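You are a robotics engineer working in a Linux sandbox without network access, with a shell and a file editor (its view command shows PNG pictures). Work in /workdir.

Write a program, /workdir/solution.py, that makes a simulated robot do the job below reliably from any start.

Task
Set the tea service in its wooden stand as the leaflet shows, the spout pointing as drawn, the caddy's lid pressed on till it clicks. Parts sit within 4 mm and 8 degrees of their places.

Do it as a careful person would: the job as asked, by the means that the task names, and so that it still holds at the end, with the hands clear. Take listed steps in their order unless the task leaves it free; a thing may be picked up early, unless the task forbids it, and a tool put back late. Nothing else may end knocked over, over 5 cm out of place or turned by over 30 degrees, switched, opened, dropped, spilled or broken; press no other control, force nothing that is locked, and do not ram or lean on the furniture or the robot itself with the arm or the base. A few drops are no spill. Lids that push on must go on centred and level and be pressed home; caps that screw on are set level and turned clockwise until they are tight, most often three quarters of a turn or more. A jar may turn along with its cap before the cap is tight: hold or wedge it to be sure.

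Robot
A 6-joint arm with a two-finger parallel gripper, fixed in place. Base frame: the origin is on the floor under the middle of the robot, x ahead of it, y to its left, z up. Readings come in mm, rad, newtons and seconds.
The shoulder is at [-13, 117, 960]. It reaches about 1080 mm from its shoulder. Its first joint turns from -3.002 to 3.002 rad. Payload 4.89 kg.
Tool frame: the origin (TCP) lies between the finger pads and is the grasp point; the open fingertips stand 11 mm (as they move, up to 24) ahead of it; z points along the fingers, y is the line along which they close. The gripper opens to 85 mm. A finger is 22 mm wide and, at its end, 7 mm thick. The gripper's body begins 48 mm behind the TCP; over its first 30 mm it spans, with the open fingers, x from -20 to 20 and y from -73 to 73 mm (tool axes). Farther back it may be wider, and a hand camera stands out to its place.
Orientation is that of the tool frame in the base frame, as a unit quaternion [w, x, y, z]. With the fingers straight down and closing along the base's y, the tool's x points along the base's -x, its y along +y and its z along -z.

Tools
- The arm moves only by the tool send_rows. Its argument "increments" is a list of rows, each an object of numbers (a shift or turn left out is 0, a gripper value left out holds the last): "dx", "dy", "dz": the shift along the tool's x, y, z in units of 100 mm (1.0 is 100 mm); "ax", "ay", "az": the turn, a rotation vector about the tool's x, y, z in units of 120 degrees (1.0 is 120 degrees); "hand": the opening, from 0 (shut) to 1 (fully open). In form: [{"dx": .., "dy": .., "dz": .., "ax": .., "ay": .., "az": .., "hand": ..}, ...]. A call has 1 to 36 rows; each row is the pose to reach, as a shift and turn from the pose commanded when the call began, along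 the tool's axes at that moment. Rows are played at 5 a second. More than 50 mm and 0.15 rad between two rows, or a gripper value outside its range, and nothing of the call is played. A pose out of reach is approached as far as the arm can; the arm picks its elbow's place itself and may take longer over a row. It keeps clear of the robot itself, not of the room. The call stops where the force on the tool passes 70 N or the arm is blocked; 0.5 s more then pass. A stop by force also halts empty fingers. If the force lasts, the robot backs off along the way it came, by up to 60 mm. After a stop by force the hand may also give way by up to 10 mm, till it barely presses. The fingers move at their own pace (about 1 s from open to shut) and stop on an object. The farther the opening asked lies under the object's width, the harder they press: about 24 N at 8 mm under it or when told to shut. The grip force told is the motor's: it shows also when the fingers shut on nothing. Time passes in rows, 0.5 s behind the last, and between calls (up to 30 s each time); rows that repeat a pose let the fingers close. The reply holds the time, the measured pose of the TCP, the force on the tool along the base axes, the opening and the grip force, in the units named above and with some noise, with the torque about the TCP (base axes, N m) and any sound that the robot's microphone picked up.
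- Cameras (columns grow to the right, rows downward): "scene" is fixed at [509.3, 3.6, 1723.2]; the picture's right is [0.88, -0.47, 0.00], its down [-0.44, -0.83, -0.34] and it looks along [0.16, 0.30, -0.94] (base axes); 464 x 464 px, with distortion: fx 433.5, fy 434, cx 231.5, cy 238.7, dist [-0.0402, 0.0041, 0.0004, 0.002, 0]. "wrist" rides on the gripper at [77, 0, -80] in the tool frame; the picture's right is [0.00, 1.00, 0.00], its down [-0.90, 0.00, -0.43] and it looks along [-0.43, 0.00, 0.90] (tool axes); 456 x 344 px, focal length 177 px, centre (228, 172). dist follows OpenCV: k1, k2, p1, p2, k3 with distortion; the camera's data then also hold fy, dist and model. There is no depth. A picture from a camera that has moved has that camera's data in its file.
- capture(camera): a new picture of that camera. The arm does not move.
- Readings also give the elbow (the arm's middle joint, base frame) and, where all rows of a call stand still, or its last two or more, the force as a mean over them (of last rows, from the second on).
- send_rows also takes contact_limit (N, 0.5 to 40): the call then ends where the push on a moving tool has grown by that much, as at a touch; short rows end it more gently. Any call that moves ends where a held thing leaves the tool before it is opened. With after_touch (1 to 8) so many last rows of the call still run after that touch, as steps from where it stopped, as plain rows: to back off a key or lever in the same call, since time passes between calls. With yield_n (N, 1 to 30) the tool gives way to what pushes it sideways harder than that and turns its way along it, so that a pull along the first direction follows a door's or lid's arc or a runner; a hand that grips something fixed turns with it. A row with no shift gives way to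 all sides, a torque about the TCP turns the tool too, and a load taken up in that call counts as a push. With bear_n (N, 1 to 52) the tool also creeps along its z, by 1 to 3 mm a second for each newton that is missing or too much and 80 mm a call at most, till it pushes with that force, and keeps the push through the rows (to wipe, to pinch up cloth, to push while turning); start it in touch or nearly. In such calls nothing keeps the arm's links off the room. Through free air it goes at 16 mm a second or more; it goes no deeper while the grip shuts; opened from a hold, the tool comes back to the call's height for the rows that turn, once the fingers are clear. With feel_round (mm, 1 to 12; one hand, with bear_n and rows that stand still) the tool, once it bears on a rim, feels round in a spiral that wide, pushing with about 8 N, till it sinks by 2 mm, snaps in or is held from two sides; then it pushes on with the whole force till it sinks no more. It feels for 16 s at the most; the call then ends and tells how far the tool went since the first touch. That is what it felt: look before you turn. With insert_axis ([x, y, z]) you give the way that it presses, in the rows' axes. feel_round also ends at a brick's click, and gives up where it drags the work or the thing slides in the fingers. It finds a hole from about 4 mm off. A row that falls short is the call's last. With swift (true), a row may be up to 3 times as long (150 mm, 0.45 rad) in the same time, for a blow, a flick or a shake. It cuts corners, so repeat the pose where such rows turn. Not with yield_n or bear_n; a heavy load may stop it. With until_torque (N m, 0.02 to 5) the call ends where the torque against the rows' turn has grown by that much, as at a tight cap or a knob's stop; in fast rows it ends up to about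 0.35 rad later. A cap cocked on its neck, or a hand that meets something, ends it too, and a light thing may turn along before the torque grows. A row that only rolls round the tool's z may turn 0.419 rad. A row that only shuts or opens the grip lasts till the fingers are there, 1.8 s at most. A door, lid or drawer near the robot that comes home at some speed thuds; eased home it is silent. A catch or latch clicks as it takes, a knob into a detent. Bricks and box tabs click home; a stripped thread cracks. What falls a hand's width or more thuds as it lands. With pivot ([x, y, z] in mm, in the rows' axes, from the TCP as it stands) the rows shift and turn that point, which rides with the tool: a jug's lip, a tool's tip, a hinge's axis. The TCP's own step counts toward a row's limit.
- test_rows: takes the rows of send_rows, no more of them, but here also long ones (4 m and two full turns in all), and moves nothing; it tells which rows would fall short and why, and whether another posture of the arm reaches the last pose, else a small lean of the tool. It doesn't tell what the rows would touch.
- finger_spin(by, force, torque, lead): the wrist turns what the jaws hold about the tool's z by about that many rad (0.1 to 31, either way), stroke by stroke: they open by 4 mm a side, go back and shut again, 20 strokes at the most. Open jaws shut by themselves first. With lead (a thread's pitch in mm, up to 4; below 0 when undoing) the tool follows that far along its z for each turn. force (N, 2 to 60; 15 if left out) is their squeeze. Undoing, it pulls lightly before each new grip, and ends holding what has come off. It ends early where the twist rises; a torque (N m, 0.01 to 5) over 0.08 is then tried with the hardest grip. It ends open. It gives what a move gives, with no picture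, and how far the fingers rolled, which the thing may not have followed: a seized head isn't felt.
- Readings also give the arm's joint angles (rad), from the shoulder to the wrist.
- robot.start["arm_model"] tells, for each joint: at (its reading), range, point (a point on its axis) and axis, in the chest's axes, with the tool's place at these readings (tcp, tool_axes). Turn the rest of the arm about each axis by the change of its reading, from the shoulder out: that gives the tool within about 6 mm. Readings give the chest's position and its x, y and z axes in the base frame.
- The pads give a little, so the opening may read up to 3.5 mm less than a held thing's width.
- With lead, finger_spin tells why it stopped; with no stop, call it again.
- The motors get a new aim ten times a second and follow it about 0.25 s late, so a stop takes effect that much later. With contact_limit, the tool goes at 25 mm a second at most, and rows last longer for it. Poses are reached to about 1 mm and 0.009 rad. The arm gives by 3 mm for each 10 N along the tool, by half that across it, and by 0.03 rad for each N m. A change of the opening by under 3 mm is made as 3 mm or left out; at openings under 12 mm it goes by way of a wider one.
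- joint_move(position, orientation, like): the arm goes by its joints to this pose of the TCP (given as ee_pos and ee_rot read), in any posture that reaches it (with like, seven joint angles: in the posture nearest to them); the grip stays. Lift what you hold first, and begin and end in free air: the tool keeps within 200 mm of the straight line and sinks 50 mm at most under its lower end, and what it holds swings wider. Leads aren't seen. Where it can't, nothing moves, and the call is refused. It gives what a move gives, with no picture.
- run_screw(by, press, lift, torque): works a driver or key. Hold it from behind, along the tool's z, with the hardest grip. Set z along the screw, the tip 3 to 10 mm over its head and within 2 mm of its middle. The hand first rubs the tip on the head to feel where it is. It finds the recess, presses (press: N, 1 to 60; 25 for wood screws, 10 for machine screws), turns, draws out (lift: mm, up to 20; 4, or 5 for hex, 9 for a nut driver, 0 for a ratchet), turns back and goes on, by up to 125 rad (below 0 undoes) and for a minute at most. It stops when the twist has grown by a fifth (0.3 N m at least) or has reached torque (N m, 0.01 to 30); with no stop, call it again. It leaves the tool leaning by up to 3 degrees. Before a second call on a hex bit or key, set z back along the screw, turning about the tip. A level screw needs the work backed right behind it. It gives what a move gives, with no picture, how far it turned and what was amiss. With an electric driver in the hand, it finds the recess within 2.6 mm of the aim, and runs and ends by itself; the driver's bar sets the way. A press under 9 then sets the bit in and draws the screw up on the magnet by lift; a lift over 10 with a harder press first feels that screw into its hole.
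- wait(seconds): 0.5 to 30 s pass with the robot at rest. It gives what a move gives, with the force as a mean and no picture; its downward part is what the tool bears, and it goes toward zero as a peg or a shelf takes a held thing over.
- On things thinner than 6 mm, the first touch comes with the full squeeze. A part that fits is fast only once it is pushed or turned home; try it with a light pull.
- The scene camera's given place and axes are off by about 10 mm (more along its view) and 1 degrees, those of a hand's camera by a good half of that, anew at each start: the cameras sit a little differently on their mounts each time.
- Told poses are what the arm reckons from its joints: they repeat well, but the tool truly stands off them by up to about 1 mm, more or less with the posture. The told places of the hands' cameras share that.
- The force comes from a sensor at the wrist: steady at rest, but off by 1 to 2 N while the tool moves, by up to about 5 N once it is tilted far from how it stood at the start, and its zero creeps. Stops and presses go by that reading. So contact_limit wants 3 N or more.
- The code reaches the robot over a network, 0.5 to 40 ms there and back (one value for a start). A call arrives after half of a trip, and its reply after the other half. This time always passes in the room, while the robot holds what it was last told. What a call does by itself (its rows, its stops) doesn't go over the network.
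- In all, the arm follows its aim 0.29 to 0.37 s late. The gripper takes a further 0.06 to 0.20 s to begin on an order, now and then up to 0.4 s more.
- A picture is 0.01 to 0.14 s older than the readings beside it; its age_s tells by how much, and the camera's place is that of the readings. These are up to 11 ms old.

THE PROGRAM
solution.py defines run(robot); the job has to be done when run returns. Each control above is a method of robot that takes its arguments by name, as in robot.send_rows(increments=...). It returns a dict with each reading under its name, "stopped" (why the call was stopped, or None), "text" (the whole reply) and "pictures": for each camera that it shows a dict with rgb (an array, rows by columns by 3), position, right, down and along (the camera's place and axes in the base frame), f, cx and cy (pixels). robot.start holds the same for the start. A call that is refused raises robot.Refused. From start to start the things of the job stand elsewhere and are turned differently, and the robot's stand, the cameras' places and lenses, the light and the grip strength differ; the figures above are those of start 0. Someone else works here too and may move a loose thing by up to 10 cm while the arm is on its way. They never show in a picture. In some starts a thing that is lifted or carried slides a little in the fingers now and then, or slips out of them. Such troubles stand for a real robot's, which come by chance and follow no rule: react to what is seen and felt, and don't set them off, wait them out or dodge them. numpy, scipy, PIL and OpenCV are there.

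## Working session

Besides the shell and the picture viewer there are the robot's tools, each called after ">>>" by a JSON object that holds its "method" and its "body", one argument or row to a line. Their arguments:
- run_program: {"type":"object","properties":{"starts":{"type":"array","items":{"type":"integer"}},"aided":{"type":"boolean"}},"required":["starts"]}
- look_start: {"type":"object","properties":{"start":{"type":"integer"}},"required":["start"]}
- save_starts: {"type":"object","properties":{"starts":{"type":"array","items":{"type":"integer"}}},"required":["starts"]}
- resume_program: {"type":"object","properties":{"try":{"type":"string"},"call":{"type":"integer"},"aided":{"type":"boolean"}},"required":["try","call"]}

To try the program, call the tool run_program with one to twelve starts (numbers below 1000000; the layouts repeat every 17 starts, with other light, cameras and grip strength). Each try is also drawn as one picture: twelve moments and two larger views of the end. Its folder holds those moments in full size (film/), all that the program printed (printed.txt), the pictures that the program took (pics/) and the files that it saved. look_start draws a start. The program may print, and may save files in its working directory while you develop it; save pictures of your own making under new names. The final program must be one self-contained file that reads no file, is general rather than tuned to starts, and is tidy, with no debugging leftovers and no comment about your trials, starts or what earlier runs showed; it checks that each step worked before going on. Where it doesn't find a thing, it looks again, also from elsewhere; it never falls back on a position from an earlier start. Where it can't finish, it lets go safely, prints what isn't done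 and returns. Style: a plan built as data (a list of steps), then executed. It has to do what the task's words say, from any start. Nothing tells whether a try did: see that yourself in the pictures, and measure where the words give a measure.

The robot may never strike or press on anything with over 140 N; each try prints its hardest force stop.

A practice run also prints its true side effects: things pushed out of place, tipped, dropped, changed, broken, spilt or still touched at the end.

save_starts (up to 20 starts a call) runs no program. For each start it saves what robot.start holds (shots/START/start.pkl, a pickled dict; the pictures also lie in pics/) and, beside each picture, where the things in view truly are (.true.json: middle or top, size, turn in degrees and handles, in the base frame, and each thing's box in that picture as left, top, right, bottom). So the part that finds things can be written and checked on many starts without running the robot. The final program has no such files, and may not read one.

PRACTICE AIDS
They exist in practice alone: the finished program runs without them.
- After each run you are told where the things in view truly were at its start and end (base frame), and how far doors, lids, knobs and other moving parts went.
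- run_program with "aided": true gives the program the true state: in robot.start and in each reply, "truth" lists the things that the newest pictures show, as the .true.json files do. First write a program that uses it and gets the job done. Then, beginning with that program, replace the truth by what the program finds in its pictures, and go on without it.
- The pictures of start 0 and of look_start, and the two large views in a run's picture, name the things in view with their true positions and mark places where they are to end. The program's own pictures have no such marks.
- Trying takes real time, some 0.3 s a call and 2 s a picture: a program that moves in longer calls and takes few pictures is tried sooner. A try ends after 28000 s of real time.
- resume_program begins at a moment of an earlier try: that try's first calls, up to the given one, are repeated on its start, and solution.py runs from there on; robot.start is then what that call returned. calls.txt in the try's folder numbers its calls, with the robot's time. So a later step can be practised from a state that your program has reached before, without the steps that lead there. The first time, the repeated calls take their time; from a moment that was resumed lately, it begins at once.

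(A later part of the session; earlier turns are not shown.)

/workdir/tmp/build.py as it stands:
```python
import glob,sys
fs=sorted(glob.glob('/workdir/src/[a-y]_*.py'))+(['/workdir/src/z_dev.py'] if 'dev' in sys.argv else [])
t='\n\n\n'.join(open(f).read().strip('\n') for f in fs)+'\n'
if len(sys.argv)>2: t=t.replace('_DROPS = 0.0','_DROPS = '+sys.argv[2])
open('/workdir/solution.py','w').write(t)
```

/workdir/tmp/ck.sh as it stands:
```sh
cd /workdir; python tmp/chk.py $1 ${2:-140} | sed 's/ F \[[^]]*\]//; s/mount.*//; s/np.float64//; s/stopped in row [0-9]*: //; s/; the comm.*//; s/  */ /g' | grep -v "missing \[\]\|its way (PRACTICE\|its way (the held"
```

```bash
cd /workdir && bash tmp/ck.sh 027
```

```text
== 027_start166 ('OK', (1.3)) calls 373 pics 129 robot time 822.9 cpu 261 snap@ {'bear_n': 22}
 ! #84 {} at [657.3, 79.6, 838.9] gap 0.0 PRACTICE DROP 
 ! #116 {} at [733.3, 190.5, 857.8] gap 0.0 PRACTICE DROP 
 ! #182 {} at [885.4, 224.5, 849.7] gap 46.1 PRACTICE DROP 
 ! SLID #185 in hand gap 46.1 moved [-0. -0.1 16.2] turn [-0.2 -0.3 -0. ] c0.52 e0.82 err [0.3 0.2 0.8] truetilt 0
 ! #243 {} at [785.1, -10.8, 811.7] gap 0.0 PRACTICE DROP 
 ! #328 {} at [801.7, 385.8, 835.1] gap 0.0 PRACTICE DROP 
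== 027_start169 ('OK', (1.4)) calls 280 pics 95 robot time 644.0 cpu 202 snap@ {'bear_n': 22}
 ! #87 {} at [797.9, 315.0, 879.0] gap 0.0 PRACTICE DROP 
 ! #208 {} at [751.5, 365.2, 839.8] gap 0.0 PRACTICE DROP 
== 027_start209 ("BAD ['tea strainer [ -55. -207.4 -59. ] tilt 180 yaw 0']", (222.6)) calls 464 pics 175 robot time 968.2 cpu 239 snap@ {'bear_n': 22}
 ! #68 {} at [666.2, -123.2, 839.4] gap 0.0 PRACTICE DROP 
 ! #100 {} at [855.4, 32.9, 853.9] gap 0.0 PRACTICE DROP 
 ! #136 {} at [718.2, 83.5, 831.2] gap 0.0 PRACTICE DROP 
 strainer: no grip is free
 strainer: no grip is free
 strainer: no grip is free
 strainer: no grip is free
 strainer: no grip is free
 strainer: no grip is free
 strainer: no grip is free
 strainer: no grip is free
 strainer: no grip is free
 strainer: no grip is free
 strainer: no grip is free
 strainer: no grip is free
 Not done: strainer
== 027_start213 ('OK', (1.4)) calls 369 pics 122 robot time 851.7 cpu 242 snap@ {'bear_n': 22}
 ! #50 {} at [610.8, 191.0, 814.9] gap 0.0 the held thing left the tool
 ! #78 {} at [758.1, 155.3, 880.0] gap 0.0 PRACTICE DROP 
 ! #117 {} at [663.5, 211.5, 838.2] gap 0.0 PRACTICE DROP 
 ! #183 {} at [801.4, 39.4, 855.0] gap 0.0 PRACTICE DROP 
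 ! #238 {'bear_n': 10, 'feel_round': 5} at [766.8, 313.8, 849.6] gap 45.1 None {'the tool went since the first touch': 
 ! #287 {} at [559.4, 451.7, 793.3] gap 0.0 PRACTICE DROP 
== 027_start218 ('OK', (1.4)) calls 278 pics 93 robot time 631.4 cpu 198 snap@ {'bear_n': 28}
 ! SLID #130 in hand gap 44.6 moved [-0.5 -0. 7.3] turn [ 0. -1. 0.] c0.89 e0.83 err [-0.3 0.5 -0.1] truetilt 0
 ! #183 {} at [655.0, 364.3, 841.4] gap 0.0 PRACTICE DROP 
 ! #215 {} at [563.2, 457.6, 825.9] gap 0.0 PRACTICE DROP 
```

```bash
cd /workdir && python tmp/build.py && wc -l solution.py && sed -n 1,420p solution.py
```

```text
1683 solution.py
"""Sets the tea service in its wooden stand, in the order of the leaflet.

The hand camera is calibrated on the stand.  Every part is then found by fitting its
shape to several pictures, gripped, measured again in the hand, lowered into its place
by feel and checked there.  Lengths are in mm, poses are 4 x 4 matrices in the base frame.
"""
import copy
from collections import namedtuple
from functools import lru_cache
from itertools import product

import cv2
import numpy as np
from scipy import ndimage
from scipy.optimize import linear_sum_assignment
from scipy.spatial.transform import Rotation

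UP = np.array([0.0, 0.0, 1.0])


# ------------------------------------------------------------------ poses

def unit(v):
    v = np.asarray(v, float)
    return v / np.maximum(np.linalg.norm(v, axis=-1, keepdims=True), 1e-12)


def turn(vector):
    """The rotation matrix of a rotation vector."""
    return cv2.Rodrigues(np.asarray(vector, float))[0]


def turn_vector(matrix):
    return Rotation.from_matrix(matrix).as_rotvec()


def about_z(degrees):
    return turn(UP * np.radians(degrees))


def heading(degrees):
    return about_z(degrees)[:, 0]


def bearing(v):
    return float(np.degrees(np.arctan2(v[1], v[0])))


def wrap(degrees):
    return (degrees + 180.0) % 360.0 - 180.0


def tipped(degrees, toward):
    """The rotation that tips the vertical toward a bearing."""
    return turn(heading(toward + 90) * np.radians(degrees))


def angle_between(a, b):
    return float(np.degrees(np.arccos(np.clip(np.dot(a, b), -1, 1))))


def pose(place=(0, 0, 0), axes=None):
    result = np.eye(4)
    result[:3, 3] = place
    if axes is not None:
        result[:3, :3] = axes
    return result


def inverse(p):
    return pose(-p[:3, :3].T @ p[:3, 3], p[:3, :3].T)


def carry(p, points):
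    """Points given in the frame p, in the frame that p is given in."""
    return np.asarray(points, float) @ p[:3, :3].T + p[:3, 3]


def shifted(p, by):
    return pose(p[:3, 3] + by, p[:3, :3])


def tilt_of(p):
    return angle_between(p[:3, 2], UP)


def levelled(p):
    """The pose p stood upright by the shortest turn."""
    return pose(p[:3, 3], tipped(-tilt_of(p), bearing(p[:3, 2])) @ p[:3, :3])


def middle_of(body):
    return carry(body.pose, body.shape.middle)


def moved(body, before):
    """About how far a body's rim has gone from an earlier pose."""
    turning = np.linalg.norm(turn_vector(body.pose[:3, :3] @ before.pose[:3, :3].T))
    return np.linalg.norm(middle_of(body) - middle_of(before)) + 0.6 * turning * body.shape.span


def circle(count):
    a = (np.arange(count) + 0.5) * 2 * np.pi / count
    return np.stack([np.cos(a), np.sin(a), np.zeros(count)], 1)


# ------------------------------------------------------------------ shapes

(NOTHING, GLAZE, RIM, WHITE, CLAY, HOLLOW, LACQUER, TEA, GOLD, GILT, STEEL, SHEEN, MESH,
 WALNUT, POCKET, FELT, BOARD) = range(17)

Edges = namedtuple("Edges", "points across before beyond")


class Solid:
    """A turned part.  Its profile runs from the foot's middle up the outside and down
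    the inside, as (radius, height, material of the next face); tubes are lines of
    (x, height, radius) for a spout or a handle."""

    def __init__(self, profile, tubes=()):
        self.profile, self.tubes = profile, tubes
        rows = np.array(profile, float)
        self.r, self.z = rows[:, 0], rows[:, 1]
        self.radius, self.height = self.r.max(), self.z.max()
        self.middle, self.keyed = UP * self.height / 2, bool(tubes)
        dr, dz = np.diff(self.r), np.diff(self.z)
        self.normals = unit(np.stack([dz, -dr], 1))
        self.rise = np.where(dz == 0, 0.01, dz)
        self.slope = dr / self.rise
        beads, runs = [np.zeros((0, 3))], [np.zeros((0, 3))]
        for tube in map(np.array, tubes):
            for a, b in zip(tube[:-1], tube[1:]):
                beads.append(np.linspace(a, b, int(np.linalg.norm(b - a) / 2.5) + 2)[1:])
                runs.append(np.tile(unit([b[0] - a[0], 0, b[1] - a[1]]), (len(beads[-1]), 1)))
        beads, self.bead_runs = np.vstack(beads), np.vstack(runs)
        self.beads = np.stack([beads[:, 0], 0 * beads[:, 0], beads[:, 1]], 1)
        self.bead_radii = beads[:, 2]
        self.materials = np.concatenate([rows[:-1, 2], [rows[1, 2]] * len(beads), [NOTHING]]).astype(int)
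        self.span = max(np.hypot(self.r, self.z - self.height / 2).max(),
                        (np.linalg.norm(self.beads - self.middle, axis=1) + self.bead_radii).max(initial=0))
        self.outside = np.vstack([rows[:self.z.argmax() + 1, :2], [0, self.height]])
        rings = [circle(20) * r + UP * z for a, b in zip(self.outside[:-1], self.outside[1:])
                 for r, z in np.linspace(a, b, int(np.linalg.norm(b - a) / 16) + 2)[1:] if r > 0]
        self.skin = np.vstack(rings + [self.beads + d * self.bead_radii[:, None] for d in (UP, -UP)])

    def cast(self, eye, rays):
        """How far unit rays from the eye go, and the material that they meet."""
        at_eye = self.r[:-1] + self.slope * (eye[2] - self.z[:-1])
        grow = rays[:, 2:] * self.slope
        a = (rays[:, :2] ** 2).sum(1, keepdims=True) - grow ** 2
        b = (rays[:, :2] @ eye[:2])[:, None] - grow * at_eye
        with np.errstate(all="ignore"):
            root = np.sqrt(b * b - a * (eye[:2] @ eye[:2] - at_eye ** 2))
            both = np.stack([(-b - root) / a, (-b + root) / a])
            share = (eye[2] + both * rays[:, 2:] - self.z[:-1]) / self.rise
            depth = np.where((share >= 0) & (share <= 1) & (both > 0), both, np.inf).min(0)
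            if len(self.beads):
                offset = self.beads - eye
                along = rays @ offset.T
                half = np.sqrt(along ** 2 - (offset ** 2).sum(1) + self.bead_radii ** 2)
                depth = np.hstack([depth, np.where(half > 0, along - half, np.inf)])
        nearest = depth.min(1)
        return nearest, self.materials[np.where(np.isfinite(nearest), depth.argmin(1), -1)]

    def lines(self, eye, spacing):
        """Points of rings and outlines, with their directions and outward normals."""
        for i in np.flatnonzero(self.r[1:-1] > 0) + 1:
            ring = circle(int(np.clip(2 * np.pi * self.r[i] / spacing, 8, 64)))
            n = unit(self.normals[i - 1] + self.normals[i])
            yield ring * self.r[i] + UP * self.z[i], ring[:, [1, 0, 2]] * [-1, 1, 0], ring * n[0] + UP * n[1]
        away, toward = np.hypot(eye[0], eye[1]), np.arctan2(eye[1], eye[0])
        for i, (nr, nz) in enumerate(self.normals):
            cosine = (nr * self.r[i] + nz * (self.z[i] - eye[2])) / (max(nr, 1e-9) * away + 1e-9)
            count = int(round(np.hypot(self.r[i + 1] - self.r[i], self.rise[i]) / spacing))
            if abs(cosine) < 1 and count:
                share = (np.arange(count)[:, None] + 0.5) / count
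                for a in (toward - np.arccos(cosine), toward + np.arccos(cosine)):
                    out = np.array([np.cos(a), np.sin(a), 0])
                    run = out * (self.r[i + 1] - self.r[i]) + UP * self.rise[i]
                    yield (out * self.r[i] + UP * self.z[i] + share * run,
                           np.tile(run, (count, 1)), np.tile(out * nr + UP * nz, (count, 1)))
        if len(self.beads):
            out = unit(np.cross(self.bead_runs, self.beads - eye))
            for side in (out, -out):
                yield self.beads + side * self.bead_radii[:, None], self.bead_runs, side

    def distance(self, points):
        """How far points are from the part, taken as filled."""
        r, z = np.hypot(points[:, 0], points[:, 1]), points[:, 2]
        offset, run = np.column_stack([r, z])[:, None] - self.outside[:-1], np.diff(self.outside, axis=0)
        share = np.clip((offset * run).sum(2) / ((run ** 2).sum(1) + 1e-9), 0, 1)
        result = np.linalg.norm(offset - share[..., None] * run, axis=2).min(1)
        result[r < np.interp(z, self.outside[:, 1], self.outside[:, 0], 0, 0)] *= -1
        for bead, radius in zip(self.beads[::2], self.bead_radii[::2]):
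            result = np.minimum(result, np.linalg.norm(points - bead, axis=-1) - radius)
        return result

    def top(self, spots):
        """About how high a thing rests that falls on the part at these spots."""
        return np.where(np.linalg.norm(spots, axis=-1) < 0.85 * self.radius, self.height - 7, -np.inf)

    def under(self, lid, depth):
        """The shape of the part with a lid on, which goes in so deep."""
        flange = np.flatnonzero(lid.z[:lid.z.argmax()] <= depth)[-1]
        above = [(r, z + self.height - depth, material) for r, z, material in lid.profile[flange:]]
        return Solid(self.profile[:self.z.argmax() + 1] + above, self.tubes)


class Slab:
    """A flat block with round pockets (x, y, radius); its origin is the middle of its top."""

    def __init__(self, size, material, pockets=(), depth=0.0):
        self.size, self.material, self.depth = np.array(size, float), material, depth
        self.pockets = np.array(pockets, float).reshape(-1, 3)
        self.middle = -UP * self.size[2] / 2
        self.span = np.linalg.norm(self.size) / 2

    def cast(self, eye, rays):
        with np.errstate(all="ignore"):
            walls = np.stack([(self.middle + s * self.size / 2 - eye) / rays for s in (-1, 1)])
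            enter, leave = walls.min(0).max(1), walls.max(0).min(1)
            hit = (enter < leave) & (enter > 0)
            depth, material = np.where(hit, enter, np.inf), np.where(hit, self.material, NOTHING)
            to_top, to_floor = -eye[2] / rays[:, 2], (-self.depth - eye[2]) / rays[:, 2]
            level = (rays[:, :2] ** 2).sum(1)
            for x, y, radius in self.pockets:
                offset = np.array([x, y]) - eye[:2]
                along = rays[:, :2] @ offset / level
                half = np.sqrt(along ** 2 - (offset @ offset - radius ** 2) / level)
                inside = hit & (np.abs(to_top - along) < half)
                depth = np.where(inside, np.minimum(to_floor, along + half), depth)
                material = np.where(inside, np.where(to_floor < along + half, FELT, POCKET), material)
        return depth, material

    def lines(self, eye, spacing):
        corners = np.array([[1, 1, 0], [-1, 1, 0], [-1, -1, 0], [1, -1, 0]]) * self.size / 2
        for a, b in zip(corners, np.roll(corners, -1, 0)):
            points = np.linspace(a, b, int(np.linalg.norm(b - a) / spacing / 2) + 3)[1:-1]
            run, out = np.tile(b - a, (len(points), 1)), np.tile(unit(a + b), (len(points), 1))
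            yield points, run, unit(out + UP)
            if len(self.pockets):
                yield points - UP * self.size[2], run, out
        for x, y, radius in self.pockets:
            ring = circle(int(np.clip(2 * np.pi * radius / spacing, 8, 40)))
            for drop in (0, self.depth):
                yield ring * radius + [x, y, -drop], ring[:, [1, 0, 2]] * [-1, 1, 0], unit(UP - ring)

    def distance(self, points):
        return (np.abs(points - self.middle) - self.size / 2).max(-1)

    def top(self, spots):
        sunk = (np.linalg.norm(spots[..., None, :] - self.pockets[:, :2], axis=-1) < self.pockets[:, 2]).any(-1)
        return np.where((np.abs(spots) < self.size[:2] / 2).all(-1), -self.depth * sunk, -np.inf)


def visible_edges(shape, eye, pixel):
    """The edges of a shape that show from the eye, a pixel being so many mm wide there."""
    points, runs, normals = map(np.vstack, zip(*shape.lines(eye, 2.5 * pixel)))
    sight = points + 0.2 * normals - eye
    seen = shape.cast(eye, unit(sight))[0] > np.linalg.norm(sight, axis=1) - 0.05
    points, runs = points[seen], runs[seen]
    across = unit(np.cross(runs, points - eye))
    offsets = np.array([-0.25, 0.25, -1.2, 1.2])[:, None, None] * pixel
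    depth, material = shape.cast(eye, unit(points + offsets * across - eye).reshape(-1, 3))
    depth, material = np.minimum(depth, 1e4).reshape(4, -1), material.reshape(4, -1)
    keep = (material[0] != material[1]) | (np.abs(depth[0] - depth[1]) > 8)
    flip = depth[0] > depth[1]
    across[flip] *= -1
    before = np.where(flip, material[3], material[2])
    beyond = np.where(flip, material[2], material[3])
    return Edges(points[keep], across[keep], before[keep], beyond[keep])


POCKETS = {"teapot": (-66, 33, 37), "pitcher": (36, 36, 27.9), "caddy": (103.1, 36, 24),
           "cup 1": (-102, -50, 22.5), "cup 2": (-34, -50, 22.5),
           "cup 3": (34, -50, 22.5), "cup 4": (102, -50, 22.5)}
STAND = Slab((280, 170, 32), WALNUT, list(POCKETS.values()), depth=16)
TRAY = Slab((600, 310, 9), BOARD)

SHAPES = {
    "teapot": Solid([(0, 0, CLAY), (31, 0, CLAY), (34.8, 4.5, CLAY), (35.7, 30, CLAY), (33.8, 37.5, CLAY),
                     (24.8, 52.6, CLAY), (22, 53, HOLLOW), (32, 29, HOLLOW), (31, 4, HOLLOW), (0, 4, HOLLOW)],
                    [[(-35, 28, 6.8), (-44, 32, 6), (-50.5, 37.5, 5.3), (-56, 49, 4)],
                     [(33, 44.5, 3.2), (47, 47, 3.2), (52.5, 44.5, 3.2), (55, 37, 3.2), (53, 29.5, 3.2),
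                      (48, 26, 3.2), (35, 24.5, 3.2)]]),
    "teapot lid": Solid([(0, 0, CLAY), (21.2, 0, CLAY), (21.2, 7.3, CLAY), (26.6, 7.3, CLAY), (26.7, 10.8, CLAY),
                         (9, 16.4, CLAY), (4.5, 16.5, CLAY), (4.5, 20, CLAY), (8, 20.5, CLAY), (7.7, 28, CLAY),
                         (0, 29, CLAY)]),
    "pitcher": Solid([(0, 0, GLAZE), (23, 0, GLAZE), (25.9, 3.5, GLAZE), (27.3, 62.2, RIM), (24.4, 62.2, WHITE),
                      (23, 4, WHITE), (0, 4, WHITE)]),
    "strainer": Solid([(0, 0, STEEL), (14.8, 0, STEEL), (22.7, 20, STEEL), (28.7, 20, STEEL), (29, 29.3, SHEEN),
                       (26, 29.5, STEEL), (19.5, 20, MESH), (13.2, 2.5, SHEEN), (0, 2.5, SHEEN)]),
    "caddy": Solid([(0, 0, LACQUER), (22.6, 0, LACQUER), (22.8, 62, LACQUER), (19.6, 62, HOLLOW), (20, 49.5, TEA),
                    (0, 49.5, TEA)]),
    "caddy lid": Solid([(0, 0, GOLD), (19.3, 0, GOLD), (19.5, 6, GOLD), (23, 6, GOLD), (23, 18, GILT),
                        (0, 18.2, GILT)]),
    "cup": Solid([(0, 0, GLAZE), (17.3, 0, GLAZE), (19.9, 3.8, GLAZE), (22.7, 38, RIM), (20.5, 38.2, WHITE),
                  (17.5, 4, WHITE), (0, 4, WHITE)]),
}


def fingertip(gap):
    """How far the fingertips stand ahead of the TCP at an opening."""
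    return 57.15 * np.sqrt(1 - ((gap / 2 - 5.3) / 57.15) ** 2) - 32.4


def hand_boxes(gap):
    """The hand as boxes (low corner, high corner) in the tool frame: first the fingers'
    pads, backs and links, then the palm, the camera, its counterpart and the wrist."""
    inner, tip = gap / 2, fingertip(gap)
    boxes = []
    for low, high in [((-11, inner, tip - 37.5), (11, inner + 7, tip)),
                      ((-8, inner + 7, tip - 45), (8, inner + 13.5, tip - 6)),
                      ((-19, inner - 2, tip - 60), (19, inner + 31, tip - 43)),
                      ((-19, 10, -90), (19, min(inner + 45, 73), tip - 60))]:
        boxes += [(low, high), ((low[0], -high[1], low[2]), (high[0], -low[1], high[2]))]
    return np.array(boxes + [((-20, -40, -98), (20, 40, -48)), ((58, -15, -112), (98, 15, -79)),
                             ((-54, -17, -118), (-30, 17, -79)), ((-38, -38, -240), (38, 38, -98))], float)


def box_points(low, high, spacing):
    """Points on the faces of a box."""
    grid = np.stack(np.meshgrid(*[np.linspace(a, b, int((b - a) / spacing) + 2) for a, b in zip(low, high)]), -1)
    points = grid.reshape(-1, 3)
    return points[(np.isclose(points, low) | np.isclose(points, high)).any(1)]


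# ------------------------------------------------------------------ the plan

# A step: the part, what it goes on, its foot's place there, how deep it goes in, and whether it must click.
Step = namedtuple("Step", "part base seat depth clicks", defaults=(False,))


def in_pocket(part):
    return Step(part, "stand", (*POCKETS[part][:2], -STAND.depth), STAND.depth)


def on_rim(part, base, depth, **options):
    return Step(part, base, (0, 0, SHAPES[base].height - depth), depth, **options)


PLAN = [
    in_pocket("teapot"),
    on_rim("teapot lid", "teapot", 7.3),
    in_pocket("pitcher"),
    on_rim("strainer", "pitcher", 20),
    in_pocket("caddy"),
    on_rim("caddy lid", "caddy", 6, clicks=True),
    in_pocket("cup 1"),
    in_pocket("cup 2"),
    in_pocket("cup 3"),
    in_pocket("cup 4"),
]
STEPS = {step.part: step for step in PLAN}
PARTS = {step.part: step.part.rstrip(" 1234") for step in PLAN}
LIDS = {step.base: step for step in PLAN if step.base in PARTS}
COVERED = {base: SHAPES[base].under(SHAPES[step.part], step.depth) for base, step in LIDS.items()}


# ------------------------------------------------------------------ pictures

# Each material's hues, log(red / green) and log(blue / green), as strokes: from, to, width, share.
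FELT_HUE = np.array([0.2, -0.69])
NEUTRAL = (-0.02, -0.02, 0.05, -0.15, 0.035)
CELADON = [(-0.24, -0.17, 0.1, -0.5, 0.05, 0.8), (-0.1, -0.12, -0.1, -0.35, 0.05, 0.2)]
HUES = {
    NOTHING: [(-0.17, 0.07, -0.05, -0.03, 0.03, 0.85), (0.0, -0.06, 0.09, -0.2, 0.035, 0.15)],
    GLAZE: CELADON,
    RIM: CELADON,
    WHITE: [(0.02, -0.1, 0.06, -0.22, 0.035, 0.9), (-0.1, -0.2, 0.12, -0.3, 0.05, 0.1)],
    CLAY: [(0.4, -0.24, 0.78, -0.55, 0.065, 1.0)],
    HOLLOW: [(0.5, -0.35, 1.0, -0.7, 0.15, 0.6), (0.8, -0.2, 1.6, -0.4, 0.2, 0.4)],
    LACQUER: [(0.85, -0.55, 1.9, -0.8, 0.2, 0.9), (0.35, -0.2, 0.8, -0.7, 0.12, 0.1)],
    TEA: [(-0.04, -0.26, 0.05, -0.26, 0.05, 0.9), (0.05, -0.26, 0.6, -0.35, 0.06, 0.1)],
    GOLD: [(0.48, -1.0, 0.55, -1.9, 0.1, 0.8), (0.25, -0.8, 0.3, -1.4, 0.1, 0.2)],
    GILT: [(0.3, -1.2, 0.2, -0.95, 0.07, 0.7), (0.2, -0.95, 0.0, -0.45, 0.05, 0.18), (0, -0.45, 0, -0.03, 0.03, 0.12)],
    STEEL: [NEUTRAL + (0.8,), (0.1, -0.25, 0.32, -0.7, 0.05, 0.2)],
    SHEEN: [NEUTRAL + (1.0,)],
    MESH: [NEUTRAL + (1.0,)],
    WALNUT: [(0.1, -0.08, 0.5, -0.38, 0.045, 0.75), (0.45, -0.45, 0.5, -0.9, 0.08, 0.25)],
    POCKET: [(0.42, -0.5, 0.48, -1.1, 0.1, 0.7), (0.2, -0.7, 0.45, -0.3, 0.08, 0.3)],
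    FELT: [(0.19, -0.68, 0.24, -0.72, 0.04, 1.0)],
    BOARD: [(0.17, -0.38, 0.29, -0.56, 0.03, 1.0)],
}
HUE_LOW, HUE_STEP, HUE_CELLS = np.array([-0.6, -2.0]), 0.02, 128
BRIGHTNESS = np.array([10, 16, 25, 40, 70, 140])
SHADES = {CLAY: (0.3, 0.5, 1, 1, 1, 1), HOLLOW: (6, 2.5, 1, 0.5, 0.15, 0.1)}


def hue_table():
    """Log likelihood of each material, by brightness (dark hues are noisy, hollows are dark) and hue."""
    hues = HUE_LOW + HUE_STEP * (np.indices((HUE_CELLS, HUE_CELLS)).transpose(1, 2, 0) + 0.5)
    table = np.full((len(BRIGHTNESS), HUE_CELLS, HUE_CELLS, len(HUES)), 0.15)
    for material, strokes in HUES.items():
        for *ends, width, share in strokes:
            start, run = np.array(ends[:2]), np.subtract(ends[2:], ends[:2])
            nearest = start + np.clip((hues - start) @ run / (run @ run), 0, 1)[..., None] * run
            spread = np.hypot(width, 1.5 / BRIGHTNESS)[:, None, None]
            area = 2 * np.pi * spread ** 2 + 2.5 * spread * np.linalg.norm(run)
            table[..., material] += share / area * np.exp(-0.5 * ((hues - nearest) ** 2).sum(2) / spread ** 2)
        table[..., material] *= np.reshape(SHADES.get(material, 1), (-1, 1, 1))
    return np.log(table).astype(np.float32)


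HUE_TABLE = hue_table()


class Mount:
    """What has been learnt about the hand camera: its offset from the told pose, and its colour cast."""

    def __init__(self):
        self.error = np.zeros(6)
        self.cast = np.zeros(2)

    @property
    def offset(self):
        return pose(self.error[:3], turn(self.error[3:]))


class View:
```

>>> {"method": "run_program", "body": {
  "starts": [230,231,232,233,234,235]
}}

```text
start 230: the program ran to its end; ended at 549 s after 232 calls; force stops 0; side effects: none; picture: runs/028_start230/film.png
truly, at the start (base frame, mm): wooden tea stand middle [799.0, 212.0, 760.0], turned 87.0 degrees; clay teapot middle [780.0, 459.0, 771.0], turned -90.0 degrees; tea pitcher middle [621.0, 64.0, 775.0], turned -168.0 degrees; tea caddy middle [779.0, -14.0, 775.0], turned 88.0 degrees; small tea cup middle [854.0, 525.0, 763.0], turned -171.0 degrees; small tea cup middle [509.0, 471.0, 756.0], turned -92.0 degrees; small tea cup middle [618.0, 348.0, 763.0], turned -90.0 degrees; small tea cup middle [629.0, -34.0, 763.0], turned -50.0 degrees; teapot lid middle [551.0, 156.0, 758.0], turned 122.0 degrees; tea strainer middle [600.0, 280.0, 758.0], turned -90.0 degrees; caddy lid middle [666.0, 157.0, 753.0], turned 83.0 degrees
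truly, at the end (base frame, mm): wooden tea stand middle [799.0, 212.0, 760.0], turned 87.0 degrees; clay teapot middle [762.0, 149.0, 787.0], turned 87.0 degrees; tea pitcher middle [765.0, 251.0, 791.0], turned -155.0 degrees; tea caddy middle [769.0, 318.0, 791.0], turned 124.0 degrees; small tea cup middle [854.0, 311.0, 779.0], turned -176.0 degrees; small tea cup middle [847.0, 177.0, 779.0], turned -175.0 degrees; small tea cup middle [851.0, 243.0, 779.0], turned -81.0 degrees; small tea cup middle [843.0, 108.0, 779.0], turned -40.0 degrees; teapot lid middle [762.0, 149.0, 820.0], turned 117.0 degrees; tea strainer middle [765.0, 251.0, 817.0], turned -87.0 degrees; caddy lid middle [769.0, 318.0, 824.0], turned 101.0 degrees
The tea service is set.

start 231: the program ran to its end; ended at 685 s after 306 calls; force stops 0; side effects: none; picture: runs/028_start231/film.png
truly, at the start (base frame, mm): wooden tea stand middle [755.0, 330.0, 760.0], turned -90.0 degrees; clay teapot middle [840.0, 560.0, 771.0], turned 121.0 degrees; tea pitcher middle [872.0, 108.0, 771.0], turned 107.0 degrees; tea caddy middle [781.0, 139.0, 775.0], turned -62.0 degrees; small tea cup middle [655.0, 560.0, 763.0], turned 15.0 degrees; small tea cup middle [575.0, 590.0, 763.0], turned 148.0 degrees; small tea cup middle [584.0, 515.0, 763.0], turned -89.0 degrees; small tea cup middle [534.0, 24.0, 759.0], turned 18.0 degrees; teapot lid middle [600.0, 285.0, 758.0], turned -90.0 degrees; tea strainer middle [575.0, 388.0, 758.0], turned 143.0 degrees; caddy lid middle [683.0, 113.0, 753.0], turned -142.0 degrees
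truly, at the end (base frame, mm): wooden tea stand middle [755.0, 330.0, 760.0], turned -90.0 degrees; clay teapot middle [788.0, 396.0, 787.0], turned -91.0 degrees; tea pitcher middle [791.0, 294.0, 791.0], turned 113.0 degrees; tea caddy middle [791.0, 227.0, 791.0], turned -15.0 degrees; small tea cup middle [705.0, 432.0, 779.0], turned -1.0 degrees; small tea cup middle [706.0, 296.0, 779.0], turned 149.0 degrees; small tea cup middle [705.0, 364.0, 779.0], turned -90.0 degrees; small tea cup middle [705.0, 227.0, 779.0], turned 37.0 degrees; teapot lid middle [787.0, 396.0, 820.0], turned -147.0 degrees; tea strainer middle [791.0, 294.0, 817.0], turned 133.0 degrees; caddy lid middle [791.0, 227.0, 824.0], turned -123.0 degrees
teapot lid: the arm was stopped on its way (stopped in row 8: the held thing left the tool; the commanded pose is now the measured one)
caddy: the arm was stopped on its way (stopped in row 5: the held thing left the tool; the commanded pose is now the measured one)
The tea service is set.

start 232: the program ran to its end; ended at 581 s after 256 calls; force stops 0; side effects: none; picture: runs/028_start232/film.png
truly, at the start (base frame, mm): wooden tea stand middle [705.0, 230.0, 760.0], turned -90.0 degrees; clay teapot middle [773.0, 470.0, 771.0], turned 88.0 degrees; tea pitcher middle [646.0, -42.0, 775.0], turned -125.0 degrees; tea caddy middle [751.0, -22.0, 775.0], turned -108.0 degrees; small tea cup middle [619.0, 481.0, 763.0], turned 115.0 degrees; small tea cup middle [506.0, 478.0, 763.0], turned -5.0 degrees; small tea cup middle [570.0, 355.0, 763.0], turned 148.0 degrees; small tea cup middle [483.0, 11.0, 759.0], turned -104.0 degrees; teapot lid middle [514.0, 179.0, 758.0], turned -14.0 degrees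; tea strainer middle [517.0, 270.0, 758.0], turned 157.0 degrees; caddy lid middle [563.0, 0.0, 753.0], turned -8.0 degrees; tea things board middle [650.0, 230.0, 739.0], turned -90.0 degrees
truly, at the end (base frame, mm): wooden tea stand middle [705.0, 230.0, 760.0], turned -90.0 degrees; clay teapot middle [738.0, 295.0, 787.0], turned -90.0 degrees; tea pitcher middle [742.0, 194.0, 791.0], turned -139.0 degrees; tea caddy middle [741.0, 126.0, 791.0], turned -136.0 degrees; small tea cup middle [656.0, 332.0, 779.0], turned 106.0 degrees; small tea cup middle [655.0, 196.0, 779.0], turned -8.0 degrees; small tea cup middle [656.0, 264.0, 779.0], turned 151.0 degrees; small tea cup middle [656.0, 127.0, 779.0], turned -78.0 degrees; teapot lid middle [737.0, 295.0, 820.0], turned -15.0 degrees; tea strainer middle [742.0, 193.0, 817.0], turned 152.0 degrees; caddy lid middle [741.0, 126.0, 824.0], turned -30.0 degrees; tea things board middle [650.0, 230.0, 739.0], turned -90.0 degrees
strainer: it has moved
The tea service is set.

start 233: the program ran to its end; ended at 514 s after 231 calls; force stops 0; side effects: none; picture: runs/028_start233/film.png
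truly, at the start (base frame, mm): wooden tea stand middle [755.0, 330.0, 760.0], turned -90.0 degrees; clay teapot middle [843.0, 610.0, 771.0], turned -118.0 degrees; tea pitcher middle [699.0, 74.0, 775.0], turned -110.0 degrees; tea caddy middle [845.0, 94.0, 775.0], turned 40.0 degrees; small tea cup middle [741.0, 541.0, 763.0], turned 106.0 degrees; small tea cup middle [509.0, 609.0, 756.0], turned 100.0 degrees; small tea cup middle [571.0, 513.0, 763.0], turned 58.0 degrees; small tea cup middle [556.0, 72.0, 763.0], turned -91.0 degrees; teapot lid middle [600.0, 285.0, 758.0], turned -90.0 degrees; tea strainer middle [590.0, 367.0, 758.0], turned -9.0 degrees; caddy lid middle [565.0, 207.0, 753.0], turned 28.0 degrees; tea things board middle [700.0, 330.0, 739.0], turned -90.0 degrees
truly, at the end (base frame, mm): wooden tea stand middle [755.0, 330.0, 760.0], turned -90.0 degrees; clay teapot middle [789.0, 396.0, 787.0], turned -90.0 degrees; tea pitcher middle [792.0, 294.0, 791.0], turned -89.0 degrees; tea caddy middle [791.0, 227.0, 791.0], turned 79.0 degrees; small tea cup middle [705.0, 432.0, 779.0], turned 103.0 degrees; small tea cup middle [705.0, 295.0, 779.0], turned 17.0 degrees; small tea cup middle [705.0, 363.0, 779.0], turned 43.0 degrees; small tea cup middle [705.0, 228.0, 779.0], turned -75.0 degrees; teapot lid middle [789.0, 396.0, 820.0], turned -92.0 degrees; tea strainer middle [792.0, 293.0, 817.0], turned -7.0 degrees; caddy lid middle [791.0, 227.0, 824.0], turned 44.0 degrees; tea things board middle [700.0, 330.0, 739.0], turned -90.0 degrees
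The tea service is set.

start 234: the program ran to its end; ended at 579 s after 260 calls; force stops 0; side effects: none; picture: runs/028_start234/film.png
truly, at the start (base frame, mm): wooden tea stand middle [825.0, 210.0, 760.0], turned 99.0 degrees; clay teapot middle [908.0, 478.0, 771.0], turned 164.0 degrees; tea pitcher middle [626.0, 32.0, 775.0], turned 174.0 degrees; tea caddy middle [886.0, 9.0, 775.0], turned -57.0 degrees; small tea cup middle [788.0, 402.0, 763.0], turned 92.0 degrees; small tea cup middle [615.0, 485.0, 763.0], turned -15.0 degrees; small tea cup middle [671.0, 375.0, 763.0], turned 88.0 degrees; small tea cup middle [589.0, -39.0, 759.0], turned -165.0 degrees; teapot lid middle [662.0, 187.0, 758.0], turned -122.0 degrees; tea strainer middle [582.0, 316.0, 755.0], turned -165.0 degrees; caddy lid middle [619.0, 105.0, 753.0], turned 62.0 degrees
truly, at the end (base frame, mm): wooden tea stand middle [825.0, 210.0, 760.0], turned 99.0 degrees; clay teapot middle [803.0, 141.0, 787.0], turned 99.0 degrees; tea pitcher middle [784.0, 240.0, 791.0], turned 167.0 degrees; tea caddy middle [773.0, 307.0, 791.0], turned -95.0 degrees; small tea cup middle [858.0, 319.0, 779.0], turned 100.0 degrees; small tea cup middle [880.0, 185.0, 779.0], turned -35.0 degrees; small tea cup middle [868.0, 251.0, 779.0], turned 92.0 degrees; small tea cup middle [891.0, 117.0, 779.0], turned -160.0 degrees; teapot lid middle [802.0, 141.0, 820.0], turned -126.0 degrees; tea strainer middle [785.0, 240.0, 817.0], turned 157.0 degrees; caddy lid middle [773.0, 307.0, 824.0], turned 53.0 degrees
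cup 2: the grip missed
The tea service is set.

start 235: the program ran to its end; ended at 547 s after 250 calls; force stops 0; side effects: none; picture: runs/028_start235/film.png
truly, at the start (base frame, mm): wooden tea stand middle [705.0, 330.0, 760.0], turned -90.0 degrees; clay teapot middle [796.0, 642.0, 768.0], turned -36.0 degrees; tea pitcher middle [481.0, 135.0, 772.0], turned 50.0 degrees; tea caddy middle [733.0, 74.0, 775.0], turned -89.0 degrees; small tea cup middle [458.0, 594.0, 756.0], turned 111.0 degrees; small tea cup middle [574.0, 568.0, 763.0], turned -173.0 degrees; small tea cup middle [521.0, 488.0, 763.0], turned -160.0 degrees; small tea cup middle [584.0, 82.0, 763.0], turned 46.0 degrees; teapot lid middle [483.0, 272.0, 755.0], turned -70.0 degrees; tea strainer middle [570.0, 380.0, 758.0], turned 108.0 degrees; caddy lid middle [575.0, 163.0, 753.0], turned 26.0 degrees; tea things board middle [650.0, 330.0, 739.0], turned -90.0 degrees
truly, at the end (base frame, mm): wooden tea stand middle [705.0, 330.0, 760.0], turned -90.0 degrees; clay teapot middle [739.0, 397.0, 787.0], turned -89.0 degrees; tea pitcher middle [741.0, 295.0, 791.0], turned 70.0 degrees; tea caddy middle [741.0, 227.0, 791.0], turned -46.0 degrees; small tea cup middle [655.0, 297.0, 779.0], turned 23.0 degrees; small tea cup middle [655.0, 433.0, 779.0], turned 178.0 degrees; small tea cup middle [655.0, 365.0, 779.0], turned -142.0 degrees; small tea cup middle [655.0, 227.0, 779.0], turned 71.0 degrees; teapot lid middle [738.0, 397.0, 820.0], turned -67.0 degrees; tea strainer middle [741.0, 295.0, 817.0], turned 145.0 degrees; caddy lid middle [741.0, 227.0, 824.0], turned 30.0 degrees; tea things board middle [650.0, 330.0, 739.0], turned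 -90.0 degrees
strainer: the grip missed
The tea service is set.
```

```bash
cd /workdir && cp solution.py tmp/fallback_final3.py && rm -rf tmp/src_v4 && cp -r src tmp/src_v4 && ls runs/028_start231 && cat tmp/chk.py && cat tmp/ck.sh
```

```text
calls.txt
film
film.png
pics
printed.txt
solution.py
import sys,glob,pickle,numpy as np,re
P={'clay teapot':[(-66,33,27)],'teapot lid':[(-66,33,60)],'tea pitcher':[(36,36,31)],'tea strainer':[(36,36,57)],'tea caddy':[(103.1,36,31)],'caddy lid':[(103.1,36,64)],'small tea cup':[(x,-50,19) for x in(-102,-34,34,102)]}
def check(T):
    S=[t for t in T if 'stand' in t['name']][-1]; a=np.radians(S['yaw']); R=np.array([[np.cos(a),-np.sin(a),0],[np.sin(a),np.cos(a),0],[0,0,1]])
    bad=[];worst=0
    for n,ps in P.items():
        for p in ps:
            C=[t for t in T if t['name']==n]
            if not C: bad.append(n+' unseen'); continue
            t=min(C,key=lambda t:np.linalg.norm(R.T@(np.array(t['centre'])-S['centre'])-p))
            e=R.T@(np.array(t['centre'])-S['centre'])-p; worst=max(worst,np.linalg.norm(e))
            y=(t['yaw']-S['yaw']+180)%360-180 if n=='clay teapot' else 0
            if np.linalg.norm(e)>3.2 or t.get('tilt',0)>3 or abs(y)>4 or n=='caddy lid' and e[2]>.5: bad.append('%s %s tilt %s yaw %d'%(n,e.round(1),t.get('tilt'),y))
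    return 'OK' if not bad else 'BAD %s'%bad, round(worst,1)
if __name__=='__main__':
  for d in sorted(glob.glob('/workdir/runs/%s_*'%sys.argv[1]),key=lambda d:int(d.split('start')[-1])):
    txt=open(d+'/printed.txt').read(); res=''
    try:
        L=pickle.load(open(d+'/log.pkl','rb')); T=[t for k,kw,r in [l for l in L if l[0]=='capture'][-3:] for t in r.get('truth',[])]
        if T: res=check(T)
    except FileNotFoundError: pass
    print('==',d.split('/')[-1],res,*re.findall(r'calls \d+.*',txt),'snap@',*re.findall(r"#\d+ (\{.*?\}) .*'snap'",txt))
    for l in txt.splitlines():
        if l.strip() and (l.startswith('!') or not l.startswith(('#',' ','calls','The tea'))) and 'snap' not in l and not re.match(r'! #2\d search cpu \d+ missing \[\]',l): print('  ',l[:int(sys.argv[2]) if len(sys.argv)>2 else 190])
cd /workdir; python tmp/chk.py $1 ${2:-140} | sed 's/ F \[[^]]*\]//; s/mount.*//; s/np.float64//; s/stopped in row [0-9]*: //; s/; the comm.*//; s/  */ /g' | grep -v "missing \[\]\|its way (PRACTICE\|its way (the held"
```

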